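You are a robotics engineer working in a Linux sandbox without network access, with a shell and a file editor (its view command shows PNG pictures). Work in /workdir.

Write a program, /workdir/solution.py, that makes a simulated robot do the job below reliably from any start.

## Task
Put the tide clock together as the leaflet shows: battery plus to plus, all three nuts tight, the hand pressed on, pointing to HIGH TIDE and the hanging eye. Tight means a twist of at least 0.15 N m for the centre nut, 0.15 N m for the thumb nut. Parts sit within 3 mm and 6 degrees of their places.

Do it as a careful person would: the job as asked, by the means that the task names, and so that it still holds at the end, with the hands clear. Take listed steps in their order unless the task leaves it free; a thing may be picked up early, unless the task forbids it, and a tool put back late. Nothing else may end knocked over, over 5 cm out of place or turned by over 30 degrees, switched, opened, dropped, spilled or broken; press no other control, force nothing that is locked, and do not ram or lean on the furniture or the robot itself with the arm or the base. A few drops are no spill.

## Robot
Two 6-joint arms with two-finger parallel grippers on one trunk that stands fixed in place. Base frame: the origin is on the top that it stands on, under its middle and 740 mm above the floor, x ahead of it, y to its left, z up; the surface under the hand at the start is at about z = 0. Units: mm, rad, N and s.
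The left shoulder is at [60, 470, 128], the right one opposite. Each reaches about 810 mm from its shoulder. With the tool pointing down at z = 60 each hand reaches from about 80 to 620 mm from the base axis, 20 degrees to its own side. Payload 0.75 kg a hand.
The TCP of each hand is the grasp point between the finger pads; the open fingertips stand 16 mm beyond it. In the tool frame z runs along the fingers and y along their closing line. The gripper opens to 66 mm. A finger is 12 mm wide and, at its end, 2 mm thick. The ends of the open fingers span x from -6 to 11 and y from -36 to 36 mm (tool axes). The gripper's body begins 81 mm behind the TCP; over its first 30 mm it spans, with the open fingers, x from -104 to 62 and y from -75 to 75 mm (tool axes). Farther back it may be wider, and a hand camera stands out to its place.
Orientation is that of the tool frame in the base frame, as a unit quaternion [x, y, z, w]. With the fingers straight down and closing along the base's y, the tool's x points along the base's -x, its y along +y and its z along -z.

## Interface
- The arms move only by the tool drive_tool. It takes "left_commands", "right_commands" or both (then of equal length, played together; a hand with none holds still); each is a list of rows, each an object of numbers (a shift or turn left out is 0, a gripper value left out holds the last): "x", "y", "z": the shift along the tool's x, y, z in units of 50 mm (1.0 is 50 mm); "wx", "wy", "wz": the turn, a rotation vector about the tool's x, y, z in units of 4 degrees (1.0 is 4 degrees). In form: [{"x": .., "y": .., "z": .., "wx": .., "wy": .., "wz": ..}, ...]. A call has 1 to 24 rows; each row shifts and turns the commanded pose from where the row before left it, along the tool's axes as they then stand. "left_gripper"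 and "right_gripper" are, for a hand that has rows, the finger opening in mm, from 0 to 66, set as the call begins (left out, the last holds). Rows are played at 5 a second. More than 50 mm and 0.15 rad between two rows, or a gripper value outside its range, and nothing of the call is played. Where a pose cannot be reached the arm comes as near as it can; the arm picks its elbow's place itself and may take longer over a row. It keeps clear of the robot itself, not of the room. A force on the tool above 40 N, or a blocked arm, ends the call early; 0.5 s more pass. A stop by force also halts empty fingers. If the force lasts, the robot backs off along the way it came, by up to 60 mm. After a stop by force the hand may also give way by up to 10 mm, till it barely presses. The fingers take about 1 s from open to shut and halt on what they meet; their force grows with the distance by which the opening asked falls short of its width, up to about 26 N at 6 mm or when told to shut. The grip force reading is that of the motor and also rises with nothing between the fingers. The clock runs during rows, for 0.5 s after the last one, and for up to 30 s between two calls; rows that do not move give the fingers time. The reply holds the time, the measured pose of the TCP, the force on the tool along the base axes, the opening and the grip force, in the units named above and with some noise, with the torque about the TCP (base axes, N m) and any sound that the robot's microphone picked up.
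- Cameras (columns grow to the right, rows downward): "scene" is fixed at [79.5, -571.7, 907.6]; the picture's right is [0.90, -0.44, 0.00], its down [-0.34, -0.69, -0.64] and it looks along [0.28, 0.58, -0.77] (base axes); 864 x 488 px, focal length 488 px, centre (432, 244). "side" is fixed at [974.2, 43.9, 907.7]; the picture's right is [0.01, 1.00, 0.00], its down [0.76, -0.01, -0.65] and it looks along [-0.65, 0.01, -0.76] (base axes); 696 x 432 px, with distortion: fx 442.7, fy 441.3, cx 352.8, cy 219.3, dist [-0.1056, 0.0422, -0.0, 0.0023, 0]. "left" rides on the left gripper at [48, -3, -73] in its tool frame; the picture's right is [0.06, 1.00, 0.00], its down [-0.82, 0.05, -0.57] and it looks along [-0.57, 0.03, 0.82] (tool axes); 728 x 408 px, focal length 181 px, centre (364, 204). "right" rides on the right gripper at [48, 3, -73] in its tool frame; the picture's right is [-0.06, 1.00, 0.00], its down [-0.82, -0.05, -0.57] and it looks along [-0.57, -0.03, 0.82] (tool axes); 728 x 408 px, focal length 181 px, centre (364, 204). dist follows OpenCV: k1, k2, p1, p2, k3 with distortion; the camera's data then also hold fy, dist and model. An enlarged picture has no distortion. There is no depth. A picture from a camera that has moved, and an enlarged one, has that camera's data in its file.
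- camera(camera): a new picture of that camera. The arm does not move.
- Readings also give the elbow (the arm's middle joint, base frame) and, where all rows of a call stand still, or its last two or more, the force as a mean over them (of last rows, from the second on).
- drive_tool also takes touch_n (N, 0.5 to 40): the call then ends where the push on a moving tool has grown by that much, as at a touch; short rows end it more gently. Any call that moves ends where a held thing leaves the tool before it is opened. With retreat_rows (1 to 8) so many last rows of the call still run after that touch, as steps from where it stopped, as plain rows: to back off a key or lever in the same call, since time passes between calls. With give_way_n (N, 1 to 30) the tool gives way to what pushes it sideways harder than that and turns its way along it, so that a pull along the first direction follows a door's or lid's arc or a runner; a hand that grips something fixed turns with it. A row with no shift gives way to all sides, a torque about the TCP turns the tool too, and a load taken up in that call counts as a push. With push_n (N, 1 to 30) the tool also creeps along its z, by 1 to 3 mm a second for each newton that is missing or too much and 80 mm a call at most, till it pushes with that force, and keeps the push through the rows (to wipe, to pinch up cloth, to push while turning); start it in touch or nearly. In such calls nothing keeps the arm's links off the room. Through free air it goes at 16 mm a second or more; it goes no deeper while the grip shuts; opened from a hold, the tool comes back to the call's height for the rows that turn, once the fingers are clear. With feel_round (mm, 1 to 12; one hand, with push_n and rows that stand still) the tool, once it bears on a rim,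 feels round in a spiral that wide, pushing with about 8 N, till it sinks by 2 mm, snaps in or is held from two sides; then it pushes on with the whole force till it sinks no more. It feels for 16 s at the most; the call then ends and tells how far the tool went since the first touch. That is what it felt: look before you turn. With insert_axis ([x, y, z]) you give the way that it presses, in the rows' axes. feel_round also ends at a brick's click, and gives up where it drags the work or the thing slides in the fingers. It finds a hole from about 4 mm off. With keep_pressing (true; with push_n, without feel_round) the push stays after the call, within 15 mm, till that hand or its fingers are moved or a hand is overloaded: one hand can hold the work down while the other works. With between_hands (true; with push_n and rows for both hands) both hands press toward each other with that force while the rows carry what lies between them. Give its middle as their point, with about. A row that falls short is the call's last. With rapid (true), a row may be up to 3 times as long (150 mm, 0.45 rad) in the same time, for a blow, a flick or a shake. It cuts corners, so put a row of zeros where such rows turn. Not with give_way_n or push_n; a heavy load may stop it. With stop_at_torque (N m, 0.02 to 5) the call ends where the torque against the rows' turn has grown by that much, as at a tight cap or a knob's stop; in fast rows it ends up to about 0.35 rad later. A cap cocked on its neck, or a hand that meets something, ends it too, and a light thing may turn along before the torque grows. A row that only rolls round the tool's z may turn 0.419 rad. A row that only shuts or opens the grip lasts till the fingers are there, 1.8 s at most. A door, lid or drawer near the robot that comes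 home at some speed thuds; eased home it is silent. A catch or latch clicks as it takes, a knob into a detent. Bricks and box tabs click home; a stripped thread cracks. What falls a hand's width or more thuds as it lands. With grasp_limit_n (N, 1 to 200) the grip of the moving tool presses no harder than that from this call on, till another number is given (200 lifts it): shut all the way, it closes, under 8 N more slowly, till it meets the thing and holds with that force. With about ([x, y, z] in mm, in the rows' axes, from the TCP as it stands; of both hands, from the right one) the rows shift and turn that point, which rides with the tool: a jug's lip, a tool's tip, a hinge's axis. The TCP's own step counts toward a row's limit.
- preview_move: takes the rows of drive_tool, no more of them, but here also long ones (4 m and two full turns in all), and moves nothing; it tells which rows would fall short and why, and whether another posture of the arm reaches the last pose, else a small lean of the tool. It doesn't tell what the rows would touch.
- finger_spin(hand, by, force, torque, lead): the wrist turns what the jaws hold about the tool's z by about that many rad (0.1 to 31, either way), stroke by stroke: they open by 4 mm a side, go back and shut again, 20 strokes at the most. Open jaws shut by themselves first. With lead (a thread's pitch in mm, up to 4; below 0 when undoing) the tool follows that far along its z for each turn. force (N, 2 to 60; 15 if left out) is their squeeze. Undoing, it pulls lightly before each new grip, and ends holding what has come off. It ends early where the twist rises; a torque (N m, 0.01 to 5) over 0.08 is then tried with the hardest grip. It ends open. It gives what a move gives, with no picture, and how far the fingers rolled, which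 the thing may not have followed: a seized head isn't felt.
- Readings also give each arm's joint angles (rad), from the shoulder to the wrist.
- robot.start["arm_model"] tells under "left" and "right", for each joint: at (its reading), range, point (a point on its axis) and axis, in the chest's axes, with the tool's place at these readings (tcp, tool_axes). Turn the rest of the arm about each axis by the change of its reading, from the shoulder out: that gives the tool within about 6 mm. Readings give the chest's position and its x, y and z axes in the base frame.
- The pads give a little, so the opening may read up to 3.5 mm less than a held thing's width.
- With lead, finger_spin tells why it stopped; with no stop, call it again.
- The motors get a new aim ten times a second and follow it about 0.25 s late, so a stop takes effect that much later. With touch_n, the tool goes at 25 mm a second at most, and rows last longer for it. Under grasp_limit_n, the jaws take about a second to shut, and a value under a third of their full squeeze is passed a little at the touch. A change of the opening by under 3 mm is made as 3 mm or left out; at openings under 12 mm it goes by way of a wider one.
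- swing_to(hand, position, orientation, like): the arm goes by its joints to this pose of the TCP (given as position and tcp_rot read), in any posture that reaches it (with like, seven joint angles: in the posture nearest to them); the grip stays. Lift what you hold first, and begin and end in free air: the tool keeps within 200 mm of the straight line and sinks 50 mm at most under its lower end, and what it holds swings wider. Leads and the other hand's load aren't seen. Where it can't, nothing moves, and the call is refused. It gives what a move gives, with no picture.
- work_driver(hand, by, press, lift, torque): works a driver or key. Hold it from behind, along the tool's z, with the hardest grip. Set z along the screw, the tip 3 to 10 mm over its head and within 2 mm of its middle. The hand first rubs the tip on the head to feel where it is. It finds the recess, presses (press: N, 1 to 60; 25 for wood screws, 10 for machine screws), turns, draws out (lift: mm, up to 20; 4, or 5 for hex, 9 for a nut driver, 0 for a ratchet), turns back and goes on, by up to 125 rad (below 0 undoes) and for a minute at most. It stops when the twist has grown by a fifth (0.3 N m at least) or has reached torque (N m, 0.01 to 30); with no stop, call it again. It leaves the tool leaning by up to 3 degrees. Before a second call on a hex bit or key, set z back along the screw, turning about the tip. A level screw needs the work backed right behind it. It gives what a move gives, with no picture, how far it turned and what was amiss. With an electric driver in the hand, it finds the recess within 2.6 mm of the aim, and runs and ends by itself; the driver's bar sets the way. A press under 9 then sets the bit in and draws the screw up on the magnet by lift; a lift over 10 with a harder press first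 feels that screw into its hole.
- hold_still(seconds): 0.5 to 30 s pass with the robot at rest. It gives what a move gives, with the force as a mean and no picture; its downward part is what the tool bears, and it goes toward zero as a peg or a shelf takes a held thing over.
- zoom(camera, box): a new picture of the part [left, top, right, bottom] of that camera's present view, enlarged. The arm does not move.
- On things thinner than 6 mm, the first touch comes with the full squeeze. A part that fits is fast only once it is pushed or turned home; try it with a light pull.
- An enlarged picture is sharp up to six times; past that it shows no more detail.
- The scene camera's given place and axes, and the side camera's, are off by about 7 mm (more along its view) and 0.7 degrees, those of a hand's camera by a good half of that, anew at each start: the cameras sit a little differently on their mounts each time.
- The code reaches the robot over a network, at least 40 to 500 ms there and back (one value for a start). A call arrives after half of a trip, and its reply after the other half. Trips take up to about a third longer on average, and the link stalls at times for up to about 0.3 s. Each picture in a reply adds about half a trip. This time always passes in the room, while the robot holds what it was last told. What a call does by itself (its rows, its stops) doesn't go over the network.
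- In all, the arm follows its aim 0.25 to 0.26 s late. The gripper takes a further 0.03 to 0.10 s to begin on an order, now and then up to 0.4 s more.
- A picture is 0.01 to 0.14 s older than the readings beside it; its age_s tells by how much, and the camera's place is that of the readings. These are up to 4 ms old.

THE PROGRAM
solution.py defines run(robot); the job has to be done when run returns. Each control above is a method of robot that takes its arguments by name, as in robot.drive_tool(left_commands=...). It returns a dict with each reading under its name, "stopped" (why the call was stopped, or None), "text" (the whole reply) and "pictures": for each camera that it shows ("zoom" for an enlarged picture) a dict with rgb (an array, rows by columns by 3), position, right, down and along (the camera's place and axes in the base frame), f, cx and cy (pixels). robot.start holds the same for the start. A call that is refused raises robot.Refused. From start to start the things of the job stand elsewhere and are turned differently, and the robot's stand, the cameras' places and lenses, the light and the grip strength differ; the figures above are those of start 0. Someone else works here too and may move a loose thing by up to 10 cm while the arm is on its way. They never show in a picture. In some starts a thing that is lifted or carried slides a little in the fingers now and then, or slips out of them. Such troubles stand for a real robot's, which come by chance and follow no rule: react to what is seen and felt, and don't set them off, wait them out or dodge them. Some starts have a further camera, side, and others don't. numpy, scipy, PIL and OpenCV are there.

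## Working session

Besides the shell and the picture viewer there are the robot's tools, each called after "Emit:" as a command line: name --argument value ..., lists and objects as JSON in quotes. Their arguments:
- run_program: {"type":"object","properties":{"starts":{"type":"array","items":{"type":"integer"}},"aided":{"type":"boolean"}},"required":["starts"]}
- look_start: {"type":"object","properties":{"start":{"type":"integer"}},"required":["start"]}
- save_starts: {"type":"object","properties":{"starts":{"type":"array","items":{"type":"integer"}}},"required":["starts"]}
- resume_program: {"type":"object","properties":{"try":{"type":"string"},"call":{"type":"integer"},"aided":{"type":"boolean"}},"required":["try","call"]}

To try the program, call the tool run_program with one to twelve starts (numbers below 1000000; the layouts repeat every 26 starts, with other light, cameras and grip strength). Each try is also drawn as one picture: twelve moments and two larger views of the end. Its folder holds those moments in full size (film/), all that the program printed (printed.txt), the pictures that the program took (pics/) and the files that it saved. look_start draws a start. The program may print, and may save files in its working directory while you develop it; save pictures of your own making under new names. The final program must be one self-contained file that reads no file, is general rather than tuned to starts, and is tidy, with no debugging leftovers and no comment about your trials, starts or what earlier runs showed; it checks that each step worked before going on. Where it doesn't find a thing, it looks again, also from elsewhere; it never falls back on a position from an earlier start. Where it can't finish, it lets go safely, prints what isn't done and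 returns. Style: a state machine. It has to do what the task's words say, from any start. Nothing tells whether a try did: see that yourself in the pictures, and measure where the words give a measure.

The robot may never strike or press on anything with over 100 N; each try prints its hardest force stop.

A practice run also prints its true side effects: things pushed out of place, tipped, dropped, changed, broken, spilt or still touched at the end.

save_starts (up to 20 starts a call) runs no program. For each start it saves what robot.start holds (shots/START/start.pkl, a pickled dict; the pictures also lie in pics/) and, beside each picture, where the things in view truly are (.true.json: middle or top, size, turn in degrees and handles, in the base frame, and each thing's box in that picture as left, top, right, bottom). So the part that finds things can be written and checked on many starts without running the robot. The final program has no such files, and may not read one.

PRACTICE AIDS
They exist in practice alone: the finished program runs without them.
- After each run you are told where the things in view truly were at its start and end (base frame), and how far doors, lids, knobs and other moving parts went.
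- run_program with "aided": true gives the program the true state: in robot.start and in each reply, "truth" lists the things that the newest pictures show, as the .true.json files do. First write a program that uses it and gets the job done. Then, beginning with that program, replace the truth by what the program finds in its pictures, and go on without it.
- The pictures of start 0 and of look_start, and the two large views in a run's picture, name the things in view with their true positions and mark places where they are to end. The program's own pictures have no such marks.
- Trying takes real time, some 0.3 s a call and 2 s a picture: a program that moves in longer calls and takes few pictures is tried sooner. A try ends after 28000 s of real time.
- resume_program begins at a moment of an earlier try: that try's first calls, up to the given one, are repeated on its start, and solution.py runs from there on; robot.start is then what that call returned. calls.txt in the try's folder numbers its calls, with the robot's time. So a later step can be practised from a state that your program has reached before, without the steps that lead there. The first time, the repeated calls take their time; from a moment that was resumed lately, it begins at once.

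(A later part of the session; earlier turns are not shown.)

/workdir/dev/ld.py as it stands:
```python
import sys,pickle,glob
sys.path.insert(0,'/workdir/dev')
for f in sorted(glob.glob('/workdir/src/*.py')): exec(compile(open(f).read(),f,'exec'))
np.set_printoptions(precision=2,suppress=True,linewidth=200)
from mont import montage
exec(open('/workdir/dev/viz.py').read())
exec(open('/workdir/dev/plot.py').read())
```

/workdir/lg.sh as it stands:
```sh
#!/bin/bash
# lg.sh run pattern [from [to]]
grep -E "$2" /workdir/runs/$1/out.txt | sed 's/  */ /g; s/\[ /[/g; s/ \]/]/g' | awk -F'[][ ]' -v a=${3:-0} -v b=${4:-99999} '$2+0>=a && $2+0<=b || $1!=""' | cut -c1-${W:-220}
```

```bash
cd /workdir && cat src/h_job.py; cat dev/harness.py dev/hooks.py
```

```text
# ---------------------------------------------------------------- planning

class Plan:
    """Who takes a part and how, and the pose in which it is to be put."""

    def __init__(self, cost, arm=None, grasp=None, opening=None, place=None):
        self.cost, self.arm, self.grasp, self.opening, self.place = cost, arm, grasp, opening, place


def strain(arm, T, opening, part, headroom=HOVER):
    """How awkward a tool pose is: infinite where it is out of reach or collides."""
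    q, top = arm.joints_for(T), arm.joints_for(above(T, headroom + 3))
    if q is None or top is None:
        return np.inf
    room = min(arm.clearance(above(T, height), opening, [part]) for height in (0, 25))
    if room < 0.3:
        return np.inf
    return (3 * ramp(q[2], 1.0, 0.4) + 2 * ramp(q[4], 0.5, 0.1) + abs(q[3]) + 0.1 * abs(q[5])
            + ramp(abs(q[5]), 2.4, 3) + 1.5 * ramp(room, 2.5, 0))


def best_plan(arms, grasps, part, T, places):
    """The easiest way to bring a part from pose T, or from the hand, to one of the places."""
    best, known = Plan(np.inf), {}

    def strain_at(arm, tool, opening):
        key = (arm.side, *tool.round(2).ravel())
        if key not in known:
            known[key] = strain(arm, tool, opening, part, HOVER + part.entry)
        return known[key]

    for grasp, arm, gap in product(sorted(grasps, key=lambda grasp: grasp.cost), arms, (16, 9)):
        cost, opening = grasp.cost + (gap < 16), min(grasp.width + gap, OPEN)
        if cost < best.cost and T is not None:
            cost += strain(arm, T @ grasp.T, opening, part)
            cost += sum(ramp(norm(between(failed, T @ grasp.T) / np.repeat([25, 0.7], 3)), 1, 0)
                        for failed in part.failed_grasps)
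        if cost < best.cost:
            costs = [cost + strain_at(arm, place @ grasp.T, grasp.width + 8) for place in places]
            if min(costs) < best.cost:
                best = Plan(min(costs), arm, grasp, opening, places[np.argmin(costs)])
    return best


def mounting_plan(bench, part, T):
    """Nuts are turned by the wrist, so they have to be held square."""
    grasps = [grasp for grasp in part.grasps if not (part.is_nut and grasp.lean)]
    return best_plan(bench.arms, grasps, part, T, [bench.back.T @ seat for seat in part.seats])


def relay_plan(bench, arms, grasps, part):
    """A way to lay the part on a free spot from which it is easily mounted."""
    spots = bench.free_spots(part.extent + 14)
    start = arms[0].tool[:3, 3] if part.T is None else part.spot
    ends = (start, apply(bench.back.T @ part.seats[0], part.face))
    shoulders = [min(SHOULDER.values(), key=lambda shoulder: norm(shoulder - end)) for end in ends]
    stretch = np.max([np.abs(norm((spots - shoulder)[:, :2], axis=1) - 350) for shoulder in shoulders], axis=0)
    rank = np.maximum(stretch, 90) + 0.05 * norm(spots - start, axis=1) + 60 * ramp(norm(spots, axis=1), 190, 90)
    best = Plan(np.inf)
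    for _ in range(min(8, len(spots))):
        spot = spots[rank.argmin()]
        rank[norm(spots - spot, axis=1) < 30] += 1000
        places = [part.lying(spot, yaw) for yaw in angles(8)]
        costs = np.array([mounting_plan(bench, part, T).cost for T in places[:1 if part.is_nut else 8]])
        if costs.min() < best.cost:
            easy = [T for T, cost in zip(places, np.resize(costs, 8)) if cost < costs.min() + 0.5]
            plan = best_plan(arms, grasps, part, part.T, easy)
            plan.cost += costs.min()
            best = min(best, plan, key=lambda plan: plan.cost)
    return best


# ------------------------------------------------------- the state machine

NUT_OPENING, PAD_MIDDLE, PUSH = 34, 3.4, 31
EIGHTH, WRIST_END = np.pi / 4, 2.96
STROKE = 7 * EIGHTH
TIGHT, TWIST_RATE = 0.25, 0.8       # N m to tighten to, and how they grow per rad
NUDGES = [0 * Z, 0 * Z, *ring(0.9, 0, count=4)[[0, 2, 1, 3]]]


class State(Enum):
    SURVEY = auto()
    CALIBRATE = auto()
    CHOOSE = auto()
    LOCATE = auto()
    CHECK = auto()
    PLAN_PICK = auto()
    PICK = auto()
    LAY_DOWN = auto()
    CARRY = auto()
    INSERT = auto()
    PRESS = auto()
    TURN_DIAL = auto()
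    SCREW = auto()
    TIGHTEN = auto()
    RECOVER = auto()
    FINISH = auto()
    END = auto()


PATIENCE = {State.SURVEY: 3, State.SCREW: 45, State.RECOVER: 10}


class Job:
    """Each state is a method that does one step, checks it, and names the next state."""

    def __init__(self, robot):
        self.bench, self.state, self.visits = Bench(robot), State.SURVEY, Counter()
        self.part = self.plan = self.arm = None
        self.misses, self.wound, self.drags = 0, -STROKE / 2, [0.0]
        self.dial_in_doubt = False

    def step(self):
        self.visits[self.state, self.part] += 1
        if self.visits[self.state, self.part] > PATIENCE.get(self.state, 24):
            self.state = State.FINISH
        try:
            self.state = getattr(self, self.state.name.lower())()
        except Trouble as trouble:
            print(f"{self.state.name}: {trouble}")
            self.state = State.RECOVER

    # ---- finding out what is to be done

    def survey(self):
        bench = self.bench
        bench.survey()
        bench.find_fixture(bench.leaflet, 0.5)
        bench.find_fixture(bench.back, 0.25)
        return State.CALIBRATE

    def calibrate(self):
        bench = self.bench
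        bench.leaflet.T = bench.leaflet.T @ shift(-40)
        for arm, freedom in zip(bench.arms, (30, 0.001)):
            bench.calibrate(arm, freedom)
        bench.chart()
        return State.CHOOSE

    def choose(self):
        self.part = next((part for part in self.bench.parts if not part.mounted), None)
        return State.LOCATE if self.part else State.FINISH

    def locate(self):
        self.bench.locate(self.part)
        return State.CHECK

    def check(self):
        """Judge by where the part is what it needs next."""
        bench, part = self.bench, self.part
        aside, height, tilt, yaw = bench.offset(part, part.T)
        in_line = aside < 2.2 and tilt < 4 * DEG
        if part.is_nut and not part.fast and aside < 2.5 and tilt < 9 * DEG and height < part.thread + 2:
            self.arm = bench.arm_for(part.T[:3, 3])
            return State.SCREW
        if part.crown and (not part.fast or height > 1.5) and aside < 2.5 and height < 8 and abs(yaw) < 4 * DEG:
            return State.PRESS
        if part is bench.dial and in_line and height < 2 and abs(yaw) > 2.5 * DEG:
            return State.TURN_DIAL
        if in_line and height < 2 and (part.is_nut or abs(yaw) < 4.5 * DEG):
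            bench.set_mounted(part, True)
            return State.CHOOSE
        return State.PLAN_PICK

    def plan_pick(self):
        bench, part = self.bench, self.part
        self.plan, part.seat = mounting_plan(bench, part, part.T), None
        relay = relay_plan(bench, bench.arms, part.grasps, part) if self.plan.cost > 3 else Plan(np.inf)
        if self.plan.cost < relay.cost + 2:
            part.seat = inv(bench.back.T) @ self.plan.place
        else:
            self.plan = relay
        if self.plan.arm is None:
            raise Trouble(f"neither hand can get at the {part.name}")
        self.arm = self.plan.arm
        return State.PICK

    # ---- moving a part

    def pick(self):
        bench, part, arm, grasp = self.bench, self.part, self.arm, self.plan.grasp
        arm.travel(above(part.T @ grasp.T, HOVER), rest=4)
        if not bench.glance(arm, part, spread(1.5, 0.5), (-3, 3)):
            return State.LOCATE
        part.failed_grasps.append(part.T @ grasp.T)
        arm.grip(self.plan.opening)
        arm.lower(part.T @ grasp.T, (1.2, 1.2))
        arm.grip(0, rows=3)
        if abs(arm.opening - grasp.width + 1) > 2.2:
            raise Trouble(f"the fingers missed the {part.name}")
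        part.in_hand, part.T, part.fast, arm.held = inv(arm.tool) @ part.T, None, False, part
        arm.rise(HOVER + 10, rest=3)
        bench.watch_load(arm)
        part.failed_grasps.pop()
        self.misses = 0
        return State.LAY_DOWN if part.seat is None else State.CARRY

    def lay_down(self):
        part, arm = self.part, self.arm
        arm.travel(above(self.plan.place @ inv(part.in_hand), HOVER), rest=3)
        with suppress(Trouble):
            self.bench.watch_load(arm)
        goal = self.plan.place @ inv(part.in_hand)
        arm.lower(above(goal, 5), (4, 3))
        arm.sink(goal)
        self.let_go()
        return State.LOCATE

    def let_go(self):
        self.part.T, self.arm.held = self.arm.tool @ self.part.in_hand, None
        self.arm.withdraw()

    def start_over(self):
        """Lay the held part down, so as to take it anew."""
        part = self.part
        grasp = Grasp(inv(part.in_hand), self.plan.grasp.width)
        plan = relay_plan(self.bench, [self.arm], [grasp], part)
        if plan.arm:
            self.plan, part.seat = plan, None
        return State.LAY_DOWN if part.seat is None else State.CARRY

    def carry(self):
        bench, part, arm = self.bench, self.part, self.arm
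        if part.is_nut:
            if tilt_of(DOWN @ part.in_hand) > 6 * DEG:
                return self.start_over()
            tool = arm.with_wrist_at(bench.back.T @ part.seat @ inv(part.in_hand), -STROKE / 2, part.in_hand[:3, 3])
            part.seat = upright(part.seat[:3, 3], yaw_of(inv(bench.back.T) @ tool @ part.in_hand))
        arm.travel(above(bench.back.T @ part.seat @ inv(part.in_hand), HOVER + part.entry), rest=4)
        bench.watch_load(arm)
        if bench.follow_back(arm):
            return State.INSERT
        bench.locate(bench.back)
        return State.CARRY

    def insert(self):
        bench, part, arm = self.bench, self.part, self.arm
        seat = shift(*NUDGES[self.misses % len(NUDGES)]) @ bench.back.T @ part.seat
        for _ in range(3):
            guides = apply(part.in_hand, part.guides)
            arm.lower(shift(z=part.entry + 3.5) @ seat @ inv(part.in_hand), (0.6, 2), guides)
            bench.watch_load(arm)
            if np.abs(apply(part.in_hand, part.guides) - guides).max() < 0.8:
                break
        arm.sink(shift(z=part.thread) @ seat @ inv(part.in_hand))
        bench.watch_load(arm)
        if bench.offset(part, arm.tool @ part.in_hand)[1] > part.perch:
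            self.misses += 1
            arm.rise(HOVER)
            return State.CARRY if self.misses % len(NUDGES) else self.start_over()
        if part.crown:
            part.fast = arm.bear(PUSH)
        if part.is_nut:
            arm.twist(STROKE, part.in_hand)
            part.T, arm.held = arm.tool @ part.in_hand, None
            self.wind_back()
            return State.SCREW
        self.let_go()
        bench.follow_back(arm)
        return State.LOCATE

    # ---- finishing a part in its place

    def press(self):
        """Push a part home with the shut fingertips."""
        part = self.part
        crown = part.T[:3, 3] + part.crown * Z
        arm = self.touch(crown, 0, PAD_MIDDLE)
        arm.bear(PUSH)
        part.fast = True
        arm.withdraw()
        self.bench.follow_back(arm)
        return State.LOCATE

    def turn_dial(self):
        """Turn the loose dial with both fingertips on its face."""
        dial = self.part
        yaw = self.bench.offset(dial, dial.T)[3]
        arm = self.touch(dial.spot, OPEN, 0)
        arm.roll(yaw + 0.01 * np.sign(yaw), step=0.03)
        arm.withdraw()
        self.bench.follow_back(arm)
        dial.T = dial.T @ spin(Z, -yaw)
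        return State.LOCATE

    def touch(self, point, opening, ahead):
        """Set the fingertips down about a point. Returns the arm that did."""
        arm = self.bench.arm_for(point)
        T = arm.with_wrist_at(pointing_down(point) @ shift(-ahead, 0, -16), 0, ahead * X)
        arm.travel(above(T, HOVER + 15), rest=0)
        arm.grip(opening)
        arm.lower(above(T, 5), (1, 2))
        arm.sink(T)
        return arm

    def note_flats(self):
        """Work out how far the wrist can wind back so that the fingers meet the nut's flats."""
        on_corners = self.arm.opening > 0.96 * self.part.grasps[0].width
        self.wound = (self.arm.aim[5] + on_corners * EIGHTH / 2 + WRIST_END) % EIGHTH - WRIST_END

    def wind_back(self):
        self.note_flats()
        self.arm.roll(self.wound - self.arm.aim[5], NUT_OPENING)

    def nut_grip(self, ahead):
        """The tool's pose round the nut, with the wrist wound back."""
        T = pointing_down(self.part.T[:3, 3] + 5 * Z) @ shift(-ahead, 0, -16)
        return self.arm.with_wrist_at(T, self.wound, ahead * X)

    def screw(self):
        """One stroke of the wrist, for as long as the nut is seen to be off its seat."""
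        bench, nut, arm = self.bench, self.part, self.arm
        if norm(arm.tool[:3, 3] - nut.spot) > 30:
            arm.travel(above(self.nut_grip(0), HOVER), rest=3)
            arm.grip(NUT_OPENING)
        if not bench.glance(arm, nut, spread(2, 0.3), (-4, 0, 4)):
            raise Trouble(f"the {nut.name} isn't on its thread")
        eighths = int(8 * (bench.offset(nut, nut.T)[1] - 0.35) / nut.pitch)
        if eighths < 1 and self.dial_in_doubt:
            self.dial_in_doubt = False
            arm.withdraw()
            bench.follow_back(arm)
            bench.set_mounted(bench.dial, False)
            return State.CHOOSE
        if eighths < 1:
            return State.TIGHTEN
        self.dial_in_doubt = nut is bench.centre_nut
        if np.any(arm.miss(self.nut_grip(0)) > (1.8, 2)):
            arm.lower(self.nut_grip(0), (0.9, 1.2))
        arm.roll(EIGHTH * min(eighths, (WRIST_END - arm.aim[5]) // EIGHTH), 0)
        self.drags = self.drags[-5:] + [arm.torque[2]]
        self.wind_back()
        return State.SCREW

    def tighten(self):
        """Bear down, so that the back can't turn along, and twist till the torque is reached."""
        bench, nut, arm = self.bench, self.part, self.arm
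        arm.lower(self.nut_grip(PAD_MIDDLE), (0.9, 1))
        arm.grip(0)
        arm.bear(12)
        twist, floor = 0.0, (bench.back.T @ nut.seats[0])[2, 3] + 1.2
        while twist < TIGHT and arm.aim[5] < 2.7 and apply(arm.tool, 16 * Z)[2] > floor:
            arm.twist(np.clip((TIGHT + 0.02 - twist) / TWIST_RATE, 0.06, 0.25), shift(PAD_MIDDLE) @ DOWN)
            twist = arm.torque[2] - np.median(self.drags)
            if twist > TIGHT:
                arm.drive([arm.aim] * 3)
                twist = (twist + arm.torque[2] - np.median(self.drags)) / 2
        nut.fast = twist >= TIGHT
        self.note_flats()
        arm.withdraw()
        bench.follow_back(arm)
        return State.LOCATE

    # ---- when something went wrong, and the end

    def recover(self):
        bench, part, arm = self.bench, self.part, self.arm
        if part is None:
            return State.SURVEY
        if arm and arm.held and arm.opening > max(self.plan.grasp.width - 5, 1):
            arm.rise(20)
            self.misses += 1
            return State.CARRY if self.misses < 3 and part.seat is not None else self.start_over()
        if arm and arm.held:
            part.T, arm.held = part.lying(arm.tool[:3, 3] * [1, 1, 0], 0), None
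        for arm in bench.arms:
            arm.withdraw()
        return State.CHOOSE

    def finish(self):
        for arm in self.bench.arms:
            for action in (arm.set_down, arm.withdraw, arm.park):
                with suppress(Trouble):
                    action()
        undone = [part.name for part in self.bench.parts if not part.mounted]
        print(f"Not done: {', '.join(undone)}." if undone else "The tide clock is put together.")
        return State.END


def run(robot):
    job = Job(robot)
    while job.state is not State.END:
        job.step()


# ======================= dev harness =======================
import pickle as _pk,os as _os,time as _time,json as _json,sys as _sys,traceback as _tb,io as _io
np.set_printoptions(precision=2,suppress=True,linewidth=220);cv2.setNumThreads(1)
_out=None;_H={}
def log(*a): print(f"[{_H['r'].n} {_H['r'].t:.0f}]",*a,file=_out)
D6=np.array([1,1,1,1/DEG,1/DEG,1/DEG])
def P(T): return None if T is None else np.r_[T[:3,3],yaw_of(T)/DEG,tilt_of(T)/DEG]
class _R:
    def __init__(s,r): s.r=r;s.start=r.start;s.Refused=r.Refused;s.n=0;s.t=0;s.truth=[];s.last=r.start
    def __getattr__(s,n):
        def f(**k):
            s.n+=1;r=getattr(s.r,n)(**k);s.t=r.get('t',s.t)
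            if r.get('truth'): s.truth=r['truth']
            if 'left_position' in r: s.last=r
            ex={a:b for a,b in r.items() if not a.startswith(('left_','right_','chest')) and a not in('t','text','pictures','truth') and b and 'joints allow' not in a and 'stops so' not in a and not a.startswith('stopped in')}
            if ex and n!='zoom': log('   <',n,str(ex).replace('; the commanded pose is now the measured one','').replace('tool went since the first touch','went'))
            return r
        return f
def truth(name): return [[round(x) for x in (*t['centre'],t.get('yaw'))] for t in _H['r'].truth if name in t['name'] and 'board' not in t['name']]
def _overlay(view,items):
    im=view.rgb[...,::-1].copy()
    for k,(shape,T) in enumerate(items):
        Q,_=shape.seen_from(apply(inv(T),view.T[:3,3]));Q=apply(T,Q)
        for u in view.project(Q[view.shows(Q)]): cv2.circle(im,(int(u[0]*16),int(u[1]*16)),9,[(0,255,0),(255,0,255)][k%2],-1,cv2.LINE_AA,4)
    return im
def snap(tag,views,items):
    _os.makedirs('o',exist_ok=True)
    for v in views: cv2.imwrite(f"o/{v.n:04d}_{tag.replace(' ','')}.jpg",_overlay(v,items),[1,92])
class _Pk(_pk.Pickler):
    def persistent_id(s,o):
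        if isinstance(o,_R): return ('robot',)
        if isinstance(o,type) and globals().get(o.__name__) is o and o.__module__==Job.__module__: return ('class',o.__name__)
        if isinstance(o,State): return ('state',o.name)
        if isinstance(o,View): return ('view',{k:v for k,v in o.__dict__.items() if k not in('rgb','smooth')})
class _Up(_pk.Unpickler):
    def persistent_load(s,i):
        if i[0]=='robot': return _H.get('r')
        if i[0]=='class': return globals()[i[1]]
        if i[0]=='state': return State.__members__.get(i[1],State.CHECK)
        v=View.__new__(View);v.__dict__=i[1];v.rgb=cv2.imread(v.file)[...,::-1].copy();v.smooth=cv2.GaussianBlur(v.rgb.astype(np.float32),(0,0),.8);return v
def dump(o,path):
    _os.makedirs(_os.path.dirname(path),exist_ok=True)
    with open(path,'wb') as f: _Pk(f).dump(o)
def undump(path): return _Up(open(path,'rb')).load()
def hook(owner,name,after=None,before=None):
    old=getattr(owner,name) if owner else globals()[name]
    def new(*a,**k):
        if before: before(*a,**k)
        r=old(*a,**k)
        if after: after(r,*a,**k)
        return r
    setattr(owner,name,new) if owner else globals().__setitem__(name,new)
def _pic(v,arm,box):
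    v.n=_H['r'].n;_os.makedirs('v',exist_ok=True);v.file=_os.path.abspath(f'v/{v.n:04d}.png');cv2.imwrite(v.file,v.rgb[...,::-1]);_H['views']=_H.get('views',[])[-1:]+[v]
def refresh(job):
    b=job.bench
    for old,new in zip([b.back,b.leaflet,*b.boards,*b.parts],[make_back(),make_leaflet(),make_board(),make_board(),*make_parts()]):
        keep={k:old.__dict__[k] for k in('T','in_hand','mounted','seat','fast','failed_grasps') if k in old.__dict__};old.__class__=new.__class__;old.__dict__={**old.__dict__,**new.__dict__,**keep}
    for p in b.parts:
        if p.seat is not None: p.seat=pose(p.seat,p.seats[0][:3,3])
    b.back.shape.riders=[(p.shape,p.seat) for p in b.parts if p.mounted]
    fresh=Job(_H['r'])
    for a,f in((job,fresh),(b,fresh.bench),*zip(b.arms,fresh.bench.arms)):
        for k,v in f.__dict__.items(): a.__dict__.setdefault(k,v)
RESUME=None;STOP=lambda job:False;EXPERIMENT=None
def run(robot):
    global _out
    _out=open('out.txt','w',1);r=_H['r']=_R(robot);hook(Arm,'picture',_pic);hooks()
    if RESUME:
        job=undump(RESUME);r.n=int(_os.path.basename(RESUME).split('_')[0]);refresh(job)
        for a in job.bench.arms: q=a.q;a.note(robot.start);log('resume dq',(a.q-q)*1e3)
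    else: job=Job(r)
    _H['job']=job
    try:
        if EXPERIMENT: EXPERIMENT(job)
        while job.state is not State.END:
            name=job.part.name.replace(' ','') if job.part else ''
            log('=====',job.state.name,name,f'cpu {_time.process_time():.0f}');dump(job,f'ck/{r.n}_{job.state.name}_{name}.pkl')
            if STOP(job): break
            job.step()
    except Exception:
        log(_tb.format_exc());print(_tb.format_exc()[-600:])
    print('calls',r.n,'t',round(r.t),job.state.name,job.part and job.part.name)
def hooks():
    J=lambda:_H['job']
    hook(None,'fit_errors',lambda r,arm,f,S,*a: len(S)>=9 and not dump((arm.side,f,S,r[0],arm.errors),f'd/calib_{arm.side}.pkl') and log('calib',arm.side,P(r[0]),r[1],arm.errors/ERROR_SIZES))
    hook(None,'candidates',lambda r,v,p,*a: log('cand',p.name,[(round(float(m),2),apply(T,p.face).round().tolist()) for m,T in r[:3]]))
    def rel(b,p,T): s=b.nearest_seat(p,T);return between(b.back.T@pose(p=s[:3,3]),T@pose(s.T))*D6
    def insp(T,b,p,g):
        V=_H['views'];log('inspect',p.name,P(T),'marks',np.array(_H['marks'][-2:]),truth(p.name),*(('off',rel(b,p,T),truth('back')) if T is not None and len(p.seats) and b.offset(p,T)[0]<15 else ()));snap('insp'+p.name,V,[(p.shape,g if T is None else T)]);dump((V,p.name,g,T),f"d/{V[0].n}_insp.pkl")
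    hook(None,'best_fit',lambda r,*a:_H.__setitem__('marks',_H.get('marks',[])[-5:]+[r[1]]))
    hook(Bench,'inspect',insp)
    def gl(ok,b,arm,t,*a):
        V=_H['views'][-1:];f=fit(V,t.shape,t.T,spread(.1,.1),.5);log('glance',t.name,ok,round(f.share,2),f.count,*((apply(inv(b.back.T),t.T[:3,3]),truth(t.name),truth('dial'),truth('back')) if J().state.name=='SCREW' and t.is_nut else (between(_H['gT'],t.T)*D6,)));snap('gl'+t.name,V,[(t.shape,t.T)]);dump((V,t.name,_H['gT'],t.T),f"d/{V[0].n}_gl.pkl")
    hook(Bench,'glance',gl,lambda b,arm,t,*a:_H.__setitem__('gT',t.T))
    def wl(ok,b,arm):
        V=_H['views'][-1:];p=arm.held;f=fit(V,p.shape,V[0].tool@p.in_hand,spread(.1,.1),.5);log('load',p.name,round(f.share,2),'change',between(_H['ih'],p.in_hand)*D6,'vs plan',between(np.eye(4),p.in_hand@J().plan.grasp.T)*D6,'w',arm.opening);snap('load'+p.name,V,[(p.shape,V[0].tool@p.in_hand)]);dump((V,p.name,_H['ih'],p.in_hand),f"d/{V[0].n}_load.pkl")
    hook(Bench,'watch_load',wl,lambda b,arm:_H.__setitem__('ih',arm.held.in_hand))
    hook(Arm,'descend',lambda r,a,T,*x,**k: log('descend',a.side,between(T@shift(z=16),a.tool@shift(z=16))*D6,'F',a.force))
    hook(Job,'plan_pick',lambda r,j: log('plan',j.part.name,'relay' if j.part.seat is None else 'direct',round(float(j.plan.cost),2),j.plan.arm.side,'lean',round(j.plan.grasp.lean/DEG),j.plan.opening,P(j.plan.place)))
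    def off(a):
        p=a.held;b=J().bench;return ('off',rel(b,p,a.tool@p.in_hand)) if p and p.seat is not None else ('tip',apply(inv(b.back.T)@a.tool,(0,0,16)))
    _H['off']=off
    for nm in('bear','roll','twist'): hook(Arm,nm,lambda r,a,*x,nm=nm,**k: log(nm,*[round(float(v),2) for v in x if np.isscalar(v)],*off(a),'F',a.force,'Mz',a.torque[2],'lag',round((a.aim-a.q)[5]*1e3),'w',a.opening,r or ''))
    hook(Arm,'sink',None,lambda a,T:log('  stage0',*off(a),a.force))
    hook(Arm,'grip',lambda r,a,o,*x,**k: log('grip',round(o),a.opening))
    hook(Arm,'drive',lambda r,a,*x,**k: _sys._getframe(2).f_code.co_name in('sink','bear') and log('  stage',_sys._getframe(2).f_code.co_name,*off(a),a.force))
    class T2(Trouble):
        def __init__(s,m): super().__init__(m[:90]);log('TROUBLE',m[:150])
    globals()['Trouble']=T2
```

```bash
cd /workdir && ls runs | tail -8 && grep -c . runs/024_start27/out.txt && grep -E "=====|TROUBLE" runs/024_start27/out.txt | awk '{print $1,$2,$4,$5}' | tail -90 | tr '\n' ';' | cut -c1-3000
```

```text
021_start28
021_start29
022_start28
023_start28
024_start26
024_start27
024_start28
024_start29
610
[293 607] TIGHTEN centrenut;[322 650] LOCATE centrenut;[326 657] CHECK centrenut;[326 657] CHOOSE centrenut;[326 657] LOCATE hand;[330 664] CHECK hand;[330 664] PLAN_PICK hand;[330 664] PICK hand;[338 678] CARRY hand;[342 686] INSERT hand;[348 695] CARRY hand;[351 697] INSERT hand;[369 723] LOCATE hand;[373 730] CHECK hand;[373 730] PRESS hand;[389 756] LOCATE hand;[393 760] CHECK hand;[393 760] CHOOSE hand;[393 760] LOCATE rim;[398 771] CHECK rim;[398 771] PLAN_PICK rim;[398 771] PICK rim;[406 787] CARRY rim;[409 791] INSERT rim;[437 845] LOCATE rim;[442 856] CHECK rim;[442 856] CHOOSE rim;[442 856] LOCATE thumbnut;[447 868] CHECK thumbnut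;[447 868] PLAN_PICK thumbnut;[447 868] PICK thumbnut;[455 882] CARRY thumbnut;[459 888] INSERT thumbnut;[470 926] SCREW thumbnut;[475 940] SCREW thumbnut;[480 956] SCREW thumbnut;[484 968] SCREW thumbnut;[488 979] SCREW thumbnut;[492 990] SCREW thumbnut;[496 998] SCREW thumbnut;[497 998] TIGHTEN thumbnut;[523 1036] LOCATE thumbnut;[527 1052] CHECK thumbnut;[527 1052] CHOOSE thumbnut;[527 1052] LOCATE thumbnut;[532 1064] CHECK thumbnut;[532 1064] PLAN_PICK thumbnut;[532 1064] PICK thumbnut;[540 1081] LAY_DOWN thumbnut;[549 1096] LOCATE thumbnut;[554 1108] CHECK thumbnut;[554 1108] PLAN_PICK thumbnut;[554 1108] PICK thumbnut;[563 1130] CARRY thumbnut;[567 1138] INSERT thumbnut;[577 1175] SCREW thumbnut;[581 1186] SCREW thumbnut;[585 1198] SCREW thumbnut;[588 1207] SCREW thumbnut;[593 1220] SCREW thumbnut;[597 1232] SCREW thumbnut;[598 1232] TIGHTEN thumbnut;[629 1278] LOCATE thumbnut;[634 1299] CHECK thumbnut;[634 1299] PLAN_PICK thumbnut;[634 1299] PICK thumbnut;[642 1313] CARRY thumbnut;[642 1313] CARRY thumbnut;[642 1313] CARRY thumbnut;[642 1313] CARRY thumbnut;[642 1313] CARRY thumbnut;[642 1313] CARRY thumbnut;[642 1313] CARRY thumbnut;[642 1313] CARRY thumbnut;[642 1313] CARRY thumbnut;[642 1313] CARRY thumbnut;[642 1313] CARRY thumbnut;[642 1313] CARRY thumbnut;[642 1313] CARRY thumbnut;[642 1313] CARRY thumbnut;[642 1313] CARRY thumbnut;[642 1313] CARRY thumbnut;[642 1313] CARRY thumbnut;[642 1313] CARRY thumbnut;[642 1313] CARRY thumbnut;[642 1313] CARRY thumbnut;[642 1313] CARRY thumbnut;[642 1313] CARRY thumbnut;[642 1313] CARRY thumbnut;[642 1313] CARRY thumbnut;
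```

```bash
cd /workdir && W=170 ./lg.sh 024_start27 'glance thumb|inspect thumb|twist|TROUBLE' | tail -70
```

```text
[309 634] twist 0.25 tip [0.12 -2.65 52.68] F [-0.5 1.3 7.6] Mz 0.04 lag 6 w 20.4 
[310 636] twist 0.25 tip [-0.67 -2.91 52.59] F [1.5 -0.4 11.6] Mz 0.05 lag 7 w 20.4 
[311 637] twist 0.25 tip [-1.29 -2.93 52.49] F [1.2 -0.8 10.] Mz 0.0 lag 0 w 20.4 
[312 639] twist 0.25 tip [-2.04 -2.71 52.27] F [1.3 -2. 11.9] Mz 0.02 lag 4 w 20.4 
[313 640] twist 0.25 tip [-2.58 -2.25 51.87] F [0.5 -3.5 14.2] Mz 0.2 lag 15 w 20.6 
[314 642] twist 0.12 tip [-3.01 -1.86 51.97] F [-0.1 -1.9 12.6] Mz 0.29 lag 19 w 20.6 
[316 644] twist 0.08 tip [-3.12 -1.59 51.87] F [-0.1 -3.2 12.1] Mz 0.29 lag 21 w 20.6 
[447 868] inspect thumb nut [167.66 -166.32 8.45 -134.45 0.] marks [0.81 0.77] [[90, -157, 7, -13], [159, -167, 15, -91]]
[449 872] glance thumb nut True 0.81 134 [0.16 -0.08 -0.24 0. 0. 0.]
[469 922] twist 5.5 off [0.03 -0.23 4.91 0.24 -0.04 4.01] F [-1.4 -3.2 1.6] Mz 0.02 lag 1 w 21.2 
[471 926] glance thumb nut True 0.74 123 [0. -69.2 61.1] [[90, -157, 7, -13], [252, -29, 68, 114]] [[256, 39, 43, -96]] [[263, 40, 35, -93]]
[476 940] glance thumb nut True 0.77 127 [0.02 -69.34 60.27] [[90, -157, 7, -13], [252, -29, 67, 159]] [[256, 39, 43, -96]] [[263, 39, 35, -93]]
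[481 956] glance thumb nut True 0.72 120 [0.01 -69.21 59.13] [[90, -157, 7, -13], [252, -29, 66, -156]] [[256, 39, 43, -96]] [[263, 39, 35, -93]]
[485 968] glance thumb nut True 0.74 123 [0.05 -69.56 58.42] [[90, -157, 7, -13], [252, -29, 65, -110]] [[256, 39, 43, -96]] [[263, 39, 35, -93]]
[489 979] glance thumb nut True 0.75 125 [-0.25 -69.66 57.65] [[90, -157, 7, -13], [252, -30, 64, -65]] [[256, 38, 43, -97]] [[264, 38, 35, -94]]
[493 990] glance thumb nut True 0.66 95 [-0.47 -70.49 56.76] [[90, -157, 7, -13], [251, -30, 63, -19]] [[256, 38, 43, -97]] [[264, 38, 35, -94]]
[497 998] glance thumb nut True 0.74 100 [-1.12 -72.26 56.39] [[90, -157, 7, -13], [251, -32, 63, -154]] [[258, 36, 43, -99]] [[266, 36, 35, -96]]
[501 1005] twist 0.25 tip [-4.89 -74.77 59.53] F [-0.4 -0.3 4.1] Mz 0.05 lag 2 w 21.2 
[502 1007] twist 0.25 tip [-5.58 -73.72 59.44] F [-1.2 -1.3 5.4] Mz 0.04 lag 4 w 21.2 
[503 1008] twist 0.25 tip [-5.63 -72.6 59.34] F [-1. 0.9 5.8] Mz 0.05 lag 3 w 21.2 
[504 1010] twist 0.25 tip [-5.89 -71.86 59.35] F [-1.5 0.7 4.5] Mz 0.08 lag 8 w 21.2 
[505 1012] twist 0.25 tip [-5.61 -71.15 59.24] F [-1.5 0. 5.6] Mz 0.06 lag 10 w 21.2 
[506 1013] twist 0.25 tip [-5.33 -70.41 59.15] F [-1.1 -0.6 5.8] Mz 0.05 lag 6 w 21.2 
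[507 1015] twist 0.25 tip [-4.68 -69.8 59.24] F [-2.4 -0.7 5.2] Mz 0.06 lag 9 w 21.2 
[508 1016] twist 0.25 tip [-3.96 -69.49 59.04] F [-0.8 1.4 4.9] Mz 0.04 lag 4 w 21.2 
[509 1018] twist 0.25 tip [-2.9 -69.36 59.04] F [-0.7 1.6 3.2] Mz 0.04 lag 8 w 21.2 
[510 1019] twist 0.25 tip [-2.17 -69.31 59.34] F [-1.1 0.6 5.5] Mz 0.07 lag 2 w 21.2 
[511 1021] twist 0.25 tip [-0.96 -69.51 59.04] F [1.6 3.4 10.3] Mz 0.06 lag 2 w 21.2 
[512 1022] twist 0.25 tip [0.19 -70.18 59.23] F [0.8 2.2 8.4] Mz 0.11 lag 7 w 21.2 
[513 1024] twist 0.25 tip [0.94 -70.55 59.03] F [1.1 1.8 8.8] Mz 0.23 lag 12 w 21.2 
[514 1025] twist 0.1 tip [1.3 -70.86 58.93] F [1.3 1.6 9.1] Mz 0.25 lag 14 w 21.2 
[515 1027] twist 0.08 tip [1.57 -71.23 58.82] F [1.9 2.7 9.4] Mz 0.31 lag 19 w 21.4 
[517 1029] twist 0.06 tip [1.78 -71.42 58.82] F [1.2 1.9 10.1] Mz 0.35 lag 23 w 21.4 
[527 1052] inspect thumb nut [257.3 -33.01 56.08 61.39 0.] marks [0.69 0.72] [[90, -157, 7, -13], [249, -34, 62, 9]] off [-0.07 -0.58 0.19 0. 0. -5.39] [[267, 33, 35, -98
[532 1064] inspect thumb nut [98.26 -156.71 1.31 6.29 0.] marks [0.78 0.77] [[90, -157, 7, -13], [249, -34, 62, 9]]
[534 1071] glance thumb nut True 0.81 136 [0.14 0.39 -1.07 0. 0. 0.]
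[554 1108] inspect thumb nut [129.76 51.37 0.16 176.6 0.] marks [0.79 0.77] [[122, 51, 7, -25], [249, -34, 62, 9]]
[557 1120] glance thumb nut True 0.78 131 [-0.19 0.39 -0.9 0. 0. -0.]
[576 1171] twist 5.5 off [-1.06 0.77 4.84 1.44 0.99 3.12] F [0. 0.3 9.9] Mz 0.06 lag 3 w 21.2 
[578 1175] glance thumb nut True 0.72 120 [-1.2 70.97 60.18] [[268, 104, 68, -147], [250, -33, 62, 10]] [[259, 35, 43, -101]] [[267, 34, 35, -98]]
[582 1186] glance thumb nut True 0.71 119 [-2.53 71.62 60.32] [[267, 105, 67, -102], [251, -32, 62, 11]] [[259, 36, 43, -100]] [[267, 35, 35, -97]]
[586 1198] glance thumb nut True 0.71 118 [-2.67 71.68 59.1] [[267, 105, 66, -56], [251, -32, 62, 11]] [[259, 36, 43, -100]] [[266, 36, 35, -97]]
[589 1207] glance thumb nut True 0.7 117 [-2.51 72.44 58.29] [[267, 106, 65, -11], [251, -31, 62, 11]] [[259, 37, 43, -100]] [[267, 37, 35, -96]]
[594 1220] glance thumb nut True 0.67 112 [-3.01 73.11 57.63] [[266, 106, 64, 35], [251, -31, 62, 11]] [[259, 37, 43, -99]] [[267, 37, 35, -96]]
[598 1232] glance thumb nut True 0.74 104 [-3.88 73.52 56.45] [[266, 107, 63, 80], [252, -30, 62, 12]] [[259, 38, 43, -99]] [[266, 37, 35, -96]]
[602 1239] twist 0.25 tip [-3.79 76.68 61.29] F [1.7 -0.4 14.9] Mz 0.06 lag 2 w 21.2 
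[603 1241] twist 0.25 tip [-2.97 76.69 61.39] F [-0.1 0. 8.4] Mz 0.02 lag 2 w 21.2 
[604 1242] twist 0.25 tip [-2.04 76.58 61.09] F [0.2 2.3 9.2] Mz 0.02 lag 2 w 21.2 
[605 1244] twist 0.25 tip [-0.89 76.25 60.98] F [0.2 1.6 9.] Mz 0.06 lag -3 w 21.2 
[606 1246] twist 0.25 tip [-0.34 75.83 60.88] F [0.2 0.2 8.5] Mz 0.01 lag -2 w 21.2 
[607 1247] twist 0.25 tip [-0.12 74.94 60.88] F [2.7 -0.5 10.] Mz 0.02 lag -1 w 21.2 
[608 1249] twist 0.25 tip [0.02 73.94 60.89] F [0.3 0. 8.2] Mz 0.05 lag 7 w 21.2 
[609 1250] twist 0.25 tip [-0.01 73.3 60.8] F [1.4 -1.4 8.6] Mz 0.03 lag 0 w 21.2 
[610 1252] twist 0.25 tip [-0.38 72.24 60.91] F [1.7 0.6 8.7] Mz 0.05 lag 1 w 21.2 
[611 1253] twist 0.25 tip [-0.77 71.37 60.72] F [0.4 0.2 9.1] Mz 0.05 lag 2 w 21.2 
[612 1255] twist 0.25 tip [-1.44 70.27 60.83] F [0.8 -0.4 10.9] Mz 0.05 lag 4 w 21.2 
[613 1256] twist 0.25 tip [-2.32 69.75 60.62] F [0.3 -2. 9.1] Mz 0.08 lag -1 w 21.2 
[614 1258] twist 0.25 tip [-3.27 69.42 60.53] F [0.2 -0.6 10.6] Mz 0.04 lag 1 w 21.2 
[615 1260] twist 0.25 tip [-4.22 69.31 60.62] F [0. -0.7 10.5] Mz 0.07 lag 3 w 21.2 
[616 1261] twist 0.25 tip [-5.38 69.47 60.32] F [0.9 -2.4 13.4] Mz 0.08 lag 7 w 21.2 
[617 1263] twist 0.25 tip [-6.34 69.66 60.41] F [-0.4 0.4 15.6] Mz 0.09 lag 6 w 21.2 
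[618 1264] twist 0.25 tip [-7.04 70.28 60.21] F [-1.1 -0.2 15.9] Mz 0.09 lag 6 w 21.2 
[619 1266] twist 0.25 tip [-7.92 71.25 60.07] F [-1.1 1.4 16.8] Mz 0.1 lag 7 w 21.2 
[620 1267] twist 0.25 tip [-8.37 72.05 60.1] F [-0.2 1.2 16.6] Mz 0.09 lag 11 w 21.2 
[621 1269] twist 0.25 tip [-8.56 73.28 60.07] F [-1.3 1.9 14.9] Mz 0.14 lag 8 w 21.2 
[622 1270] twist 0.22 tip [-8.37 74.07 59.67] F [-0.8 1.5 14.2] Mz 0.08 lag 5 w 21.2 
[623 1272] twist 0.25 tip [-8.08 74.93 59.86] F [-0.2 0.1 13.2] Mz 0.08 lag 2 w 21.2 
[624 1274] twist 0.25 tip [-7.29 75.79 59.44] F [0.2 0.3 13.7] Mz 0.13 lag 14 w 21.4 
[634 1299] inspect thumb nut [272.9 108.97 56.4 42.07 0.] marks [0.68 0.68] [[265, 108, 63, 114], [254, -30, 62, 14]] off [-4.12 0.32 0.49 0. 0. 5.08] [[267, 39, 35, -95]
[636 1303] glance thumb nut True 0.83 125 [-0.32 -0.56 -1.04 0. 0. -0.]
```

```bash
cd /workdir && for s in 26 27 28 29; do echo == $s; W=75 ./lg.sh 024_start$s 'glance back' | sed 's/glance back//' | tr '\n' ';'; echo; done; cat dev/off.py dev/ed.py; nproc; free -g | head -2
```

```text
== 26
[90 219]  True 0.93 424 [0.07 -0.08 0.37 0. 0. 0.];[109 245]  True 0.89 624 [0.42 0.08 0.13 0. 0. -0.16];[130 278]  True 0.9 630 [0.24 -0.04 -0.06 0. 0. 0.03];[150 315]  True 0.79 514 [-0.18 0.11 0.08 0. 0. -0.09];[162 333]  True 0.79 502 [-3.24 4.48 0.03 0. 0. 0.07];[177 363]  True 0.79 507 [0.19 -0.15 -0.06 0. 0. -0.02];[197 397]  True 0.79 76 [-0.28 -0.06 -0.02 0. 0. 0.26];[213 417]  True 0.77 253 [0.07 -0.21 -0. 0. 0. -0.05];[259 509]  True 0.7 497 [-0.5 -0.66 -0.02 0. 0. -0.27];[305 624]  True 0.84 594 [-0.13 1.33 -0.17 0. 0. -0.06];[328 661]  True 0.84 602 [0.23 -0.15 0.02 0. 0. 0.];[363 721]  True 0.78 512 [-0.45 0.17 0.07 0. 0. -0.25];[384 755]  True 0.81 557 [0.4 -0.1 -0.02 0. 0. 0.15];[405 795]  True 0.81 543 [0.05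 0.03 0.05 0. 0. -0.04];[419 821]  True 0.83 533 [-0.15 0. -0.23 0. 0. 0.01];[443 864]  True 0.81 642 [0.57 0.12 0.2 0. 0. -0.07];[464 896]  True 0.86 657 [-0.74 -0.61 -0.12 0. 0. 0.15];[485 940]  True 0.69 360 [-0.18 0.59 -0.27 0. 0. -0.03];[504 979]  True 0.67 303 [0.71 -0.31 0.02 0. 0. -0.09];[522 1022]  True 0.73 405 [-1.24 -1.36 0.38 0. 0. 0.94];[530 1034]  True 0.75 419 [-0.2 -0.46 -0.53 0. 0. 0.04];
== 27
[91 221]  True 0.91 458 [-0.16 -0.08 -0.06 0. 0. 0.];[108 242]  True 0.91 647 [-0.43 0.49 -0.13 0. 0. -0.17];[127 270]  True 0.85 602 [0.01 0.1 -0.14 0. 0. -0.02];[146 303]  True 0.78 522 [0.04 0.54 -0.01 0. 0. -0.01];[157 319]  True 0.75 485 [-0.09 -0.27 0. 0. 0. -0.01];[176 350]  True 0.83 100 [0.23 0.14 0.05 0. 0. -0.11];[193 373]  True 0.77 257 [-0.15 -0.47 0.14 0. 0. 0.1];[241 488]  True 0.67 485 [0.43 -0.5 -0.02 0. 0. -0.42];[280 577]  True 0.82 605 [-2.22 2.63 0.38 0. 0. -0.77];[322 650]  True 0.83 514 [-0.4 0.34 -0.3 0. 0. -0.34];[342 686]  True 0.8 561 [-0.03 0.45 -0.14 0. 0. -0.09];[351 697]  True 0.75 531 [-0.26 -0.1 -0.01 0. 0. 0.01];[369 723]  True 0.78 602 [0.12 -0.33 -0.08 0. 0. -0.29];[389 756]  True 0.76 586 [0.41 0.22 0.17 0. 0. 0.59];[409 791]  True 0.79 179 [-0.02 -0. 0.06 0. 0. -1.56];[437 845]  True 0.71 419 [-0.21 0.06 -0.08 0. 0. 1.4];[459 888]  True 0.63 601 [0.14 -0.19 -0.1 0. 0. -0.03];[523 1036]  True 0.72 463 [4.65 -4.84 0.16 0. 0. -5.55];[567 1138]  True 0.63 553 [-0.44 -0.82 -0.04 0. 0. 0.25];[629 1278]  True 0.59 561 [-0.07 4.69 0.06 0. 0. -0.04];
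== 28
[95 229]  True 0.9 324 [-0.34 -0.03 -0.15 0. 0. -0.02];[117 260]  True 0.88 590 [-0.32 -0.72 0.12 0. 0. 0.18];[138 294]  True 0.89 618 [0.08 0.18 -0.21 0. 0. 0.03];[158 327]  True 0.81 310 [-0.07 0.3 -0. 0. 0. 0.03];[173 352]  True 0.7 327 [-0.22 -0.06 0.09 0. 0. -0.02];[208 413]  True 0.92 101 [0.3 -0.12 -0.01 0. 0. 0.03];[224 433]  True 0.8 314 [-0.32 -0.31 0.04 0. 0. -0.05];[248 481]  True 0.72 468 [-0.36 -0.76 0.04 0. 0. 0.31];[282 557]  True 0.86 609 [-2.98 2.11 0.21 0. 0. -1.12];[305 600]  True 0.87 587 [-0.1 -0.48 -0.22 0. 0. -0.27];[346 666]  True 0.82 574 [-0.43 0.16 0.06 0. 0. -0.02];[365 698]  True 0.83 424 [0.49 -0.23 -0.05 0. 0. 0.07];[375 710]  True 0.85 380 [-0.25 -0.16 -0.07 0. 0. -0.11];[384 721]  True 0.84 396 [-0.35 0.2 -0.05 0. 0. -0.21];[393 732]  True 0.8 366 [0.57 -0.48 0.14 0. 0. 0.55];[402 744]  True 0.79 366 [-0.46 0.25 -0.05 0. 0. -0.5];[421 769]  True 0.85 603 [0.45 0.28 0.09 0. 0. 0.24];[440 798]  True 0.86 639 [0.05 -0.33 0.12 0. 0. 0.01];[460 833]  True 0.89 233 [0.48 0.3 0.18 0. 0. -0.51];[479 865]  True 0.82 428 [0.41 1.19 0.04 0. 0. -0.01];[526 971]  True 0.79 371 [-0.15 0.36 -0.32 0. 0. 0.08];[588 1097]  True 0.8 503 [-1.84 -0.26 -0.22 0. 0. -1.23];[618 1146]  True 0.75 678 [-0.25 -0.7 -0.07 0. 0. -0.45];[678 1285]  True 0.7 526 [-0.11 0.38 0.01 0. 0. -0.14];[734 1393]  True 0.82 566 [-1.11 0.97 0.3 0. 0. 1.18];
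== 29
[91 221]  True 0.84 323 [-0.25 0.07 0.03 0. 0. 0.04];[111 250]  True 0.86 582 [0.68 0.31 -0.13 0. 0. -0.23];[132 286]  True 0.91 675 [0.11 -0.12 -0.07 0. 0. -0.12];[151 321]  True 0.66 415 [-0.35 0.33 0.11 0. 0. 0.04];[164 348]  True 0.71 445 [0.45 -0.04 -0.01 0. 0. -0.03];[183 380]  True 0.78 40 [-0.04 -0.18 -0. 0. 0. -0.];[202 410]  True 0.76 243 [-0.08 -0.41 0.09 0. 0. 0.12];[222 445]  True 0.64 390 [0.97 0. -0.07 0. 0. -1.07];[256 528]  True 0.79 566 [-1.4 0.28 -0.29 0. 0. 0.65];[272 555]  True 0.84 258 [-0.07 0.21 0.22 0. 0. 0.02];[294 589]  True 0.75 522 [0.12 0.26 0.2 0. 0. 0.18];[339 664]  True 0.74 458 [-0.15 0.17 -0.1 0. 0. 0.06];[359 703]  True 0.71 324 [0.1 -0.04 -0. 0. 0. 0.09];[378 731]  True 0.78 587 [-0.13 -0.2 0.15 0. 0. -0.19];[398 765]  True 0.77 564 [0.34 -0.05 0.03 0. 0. -0.36];[419 810]  True 0.81 145 [0.2 -0.26 -0.17 0. 0. 0.13];[439 846]  True 0.76 399 [-0.61 -0.65 -0.06 0. 0. 0.48];[499 960]  False 0.17 26 [0. 0. 0. 0. 0. 0.];
exec(open('/workdir/dev/ld.py').read());exec(open('/workdir/dev/harness.py').read())
import time
def ck(run,pat):
    f=sorted(glob.glob(f'/workdir/runs/{run}/ck/*{pat}*.pkl'),key=lambda f:int(f.split('/')[-1].split('_')[0]))[-1]
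    job=undump(f);b=job.bench
    for old,new in zip([b.back,b.leaflet,*b.boards,*b.parts],[make_back(),make_leaflet(),make_board(),make_board(),*make_parts()]):
        keep={k:old.__dict__[k] for k in('T','in_hand','mounted','seat','fast','failed_grasps') if k in old.__dict__};old.__dict__={**old.__dict__,**new.__dict__,**keep}
    return job
def sub(p,a,b):
    s=open(p).read();assert a in s,(p,a);open(p,'w').write(s.replace(a,b))
def cut(p,a,b,new):
    s=open(p).read();i=s.index(a);j=s.index(b,i) if b else len(s);open(p,'w').write(s[:i]+new+s[j:])
GEO,VIS,SHP,PAR,SEA,ARM,CAL,BEN,JOB=('src/'+n+'.py' for n in 'a_geometry b_vision c_shapes d_parts d_search e_arm f_calib g_bench h_job'.split())
2
               total        used        free      shared  buff/cache   available
Mem:               3           0           3           0           0           3
```

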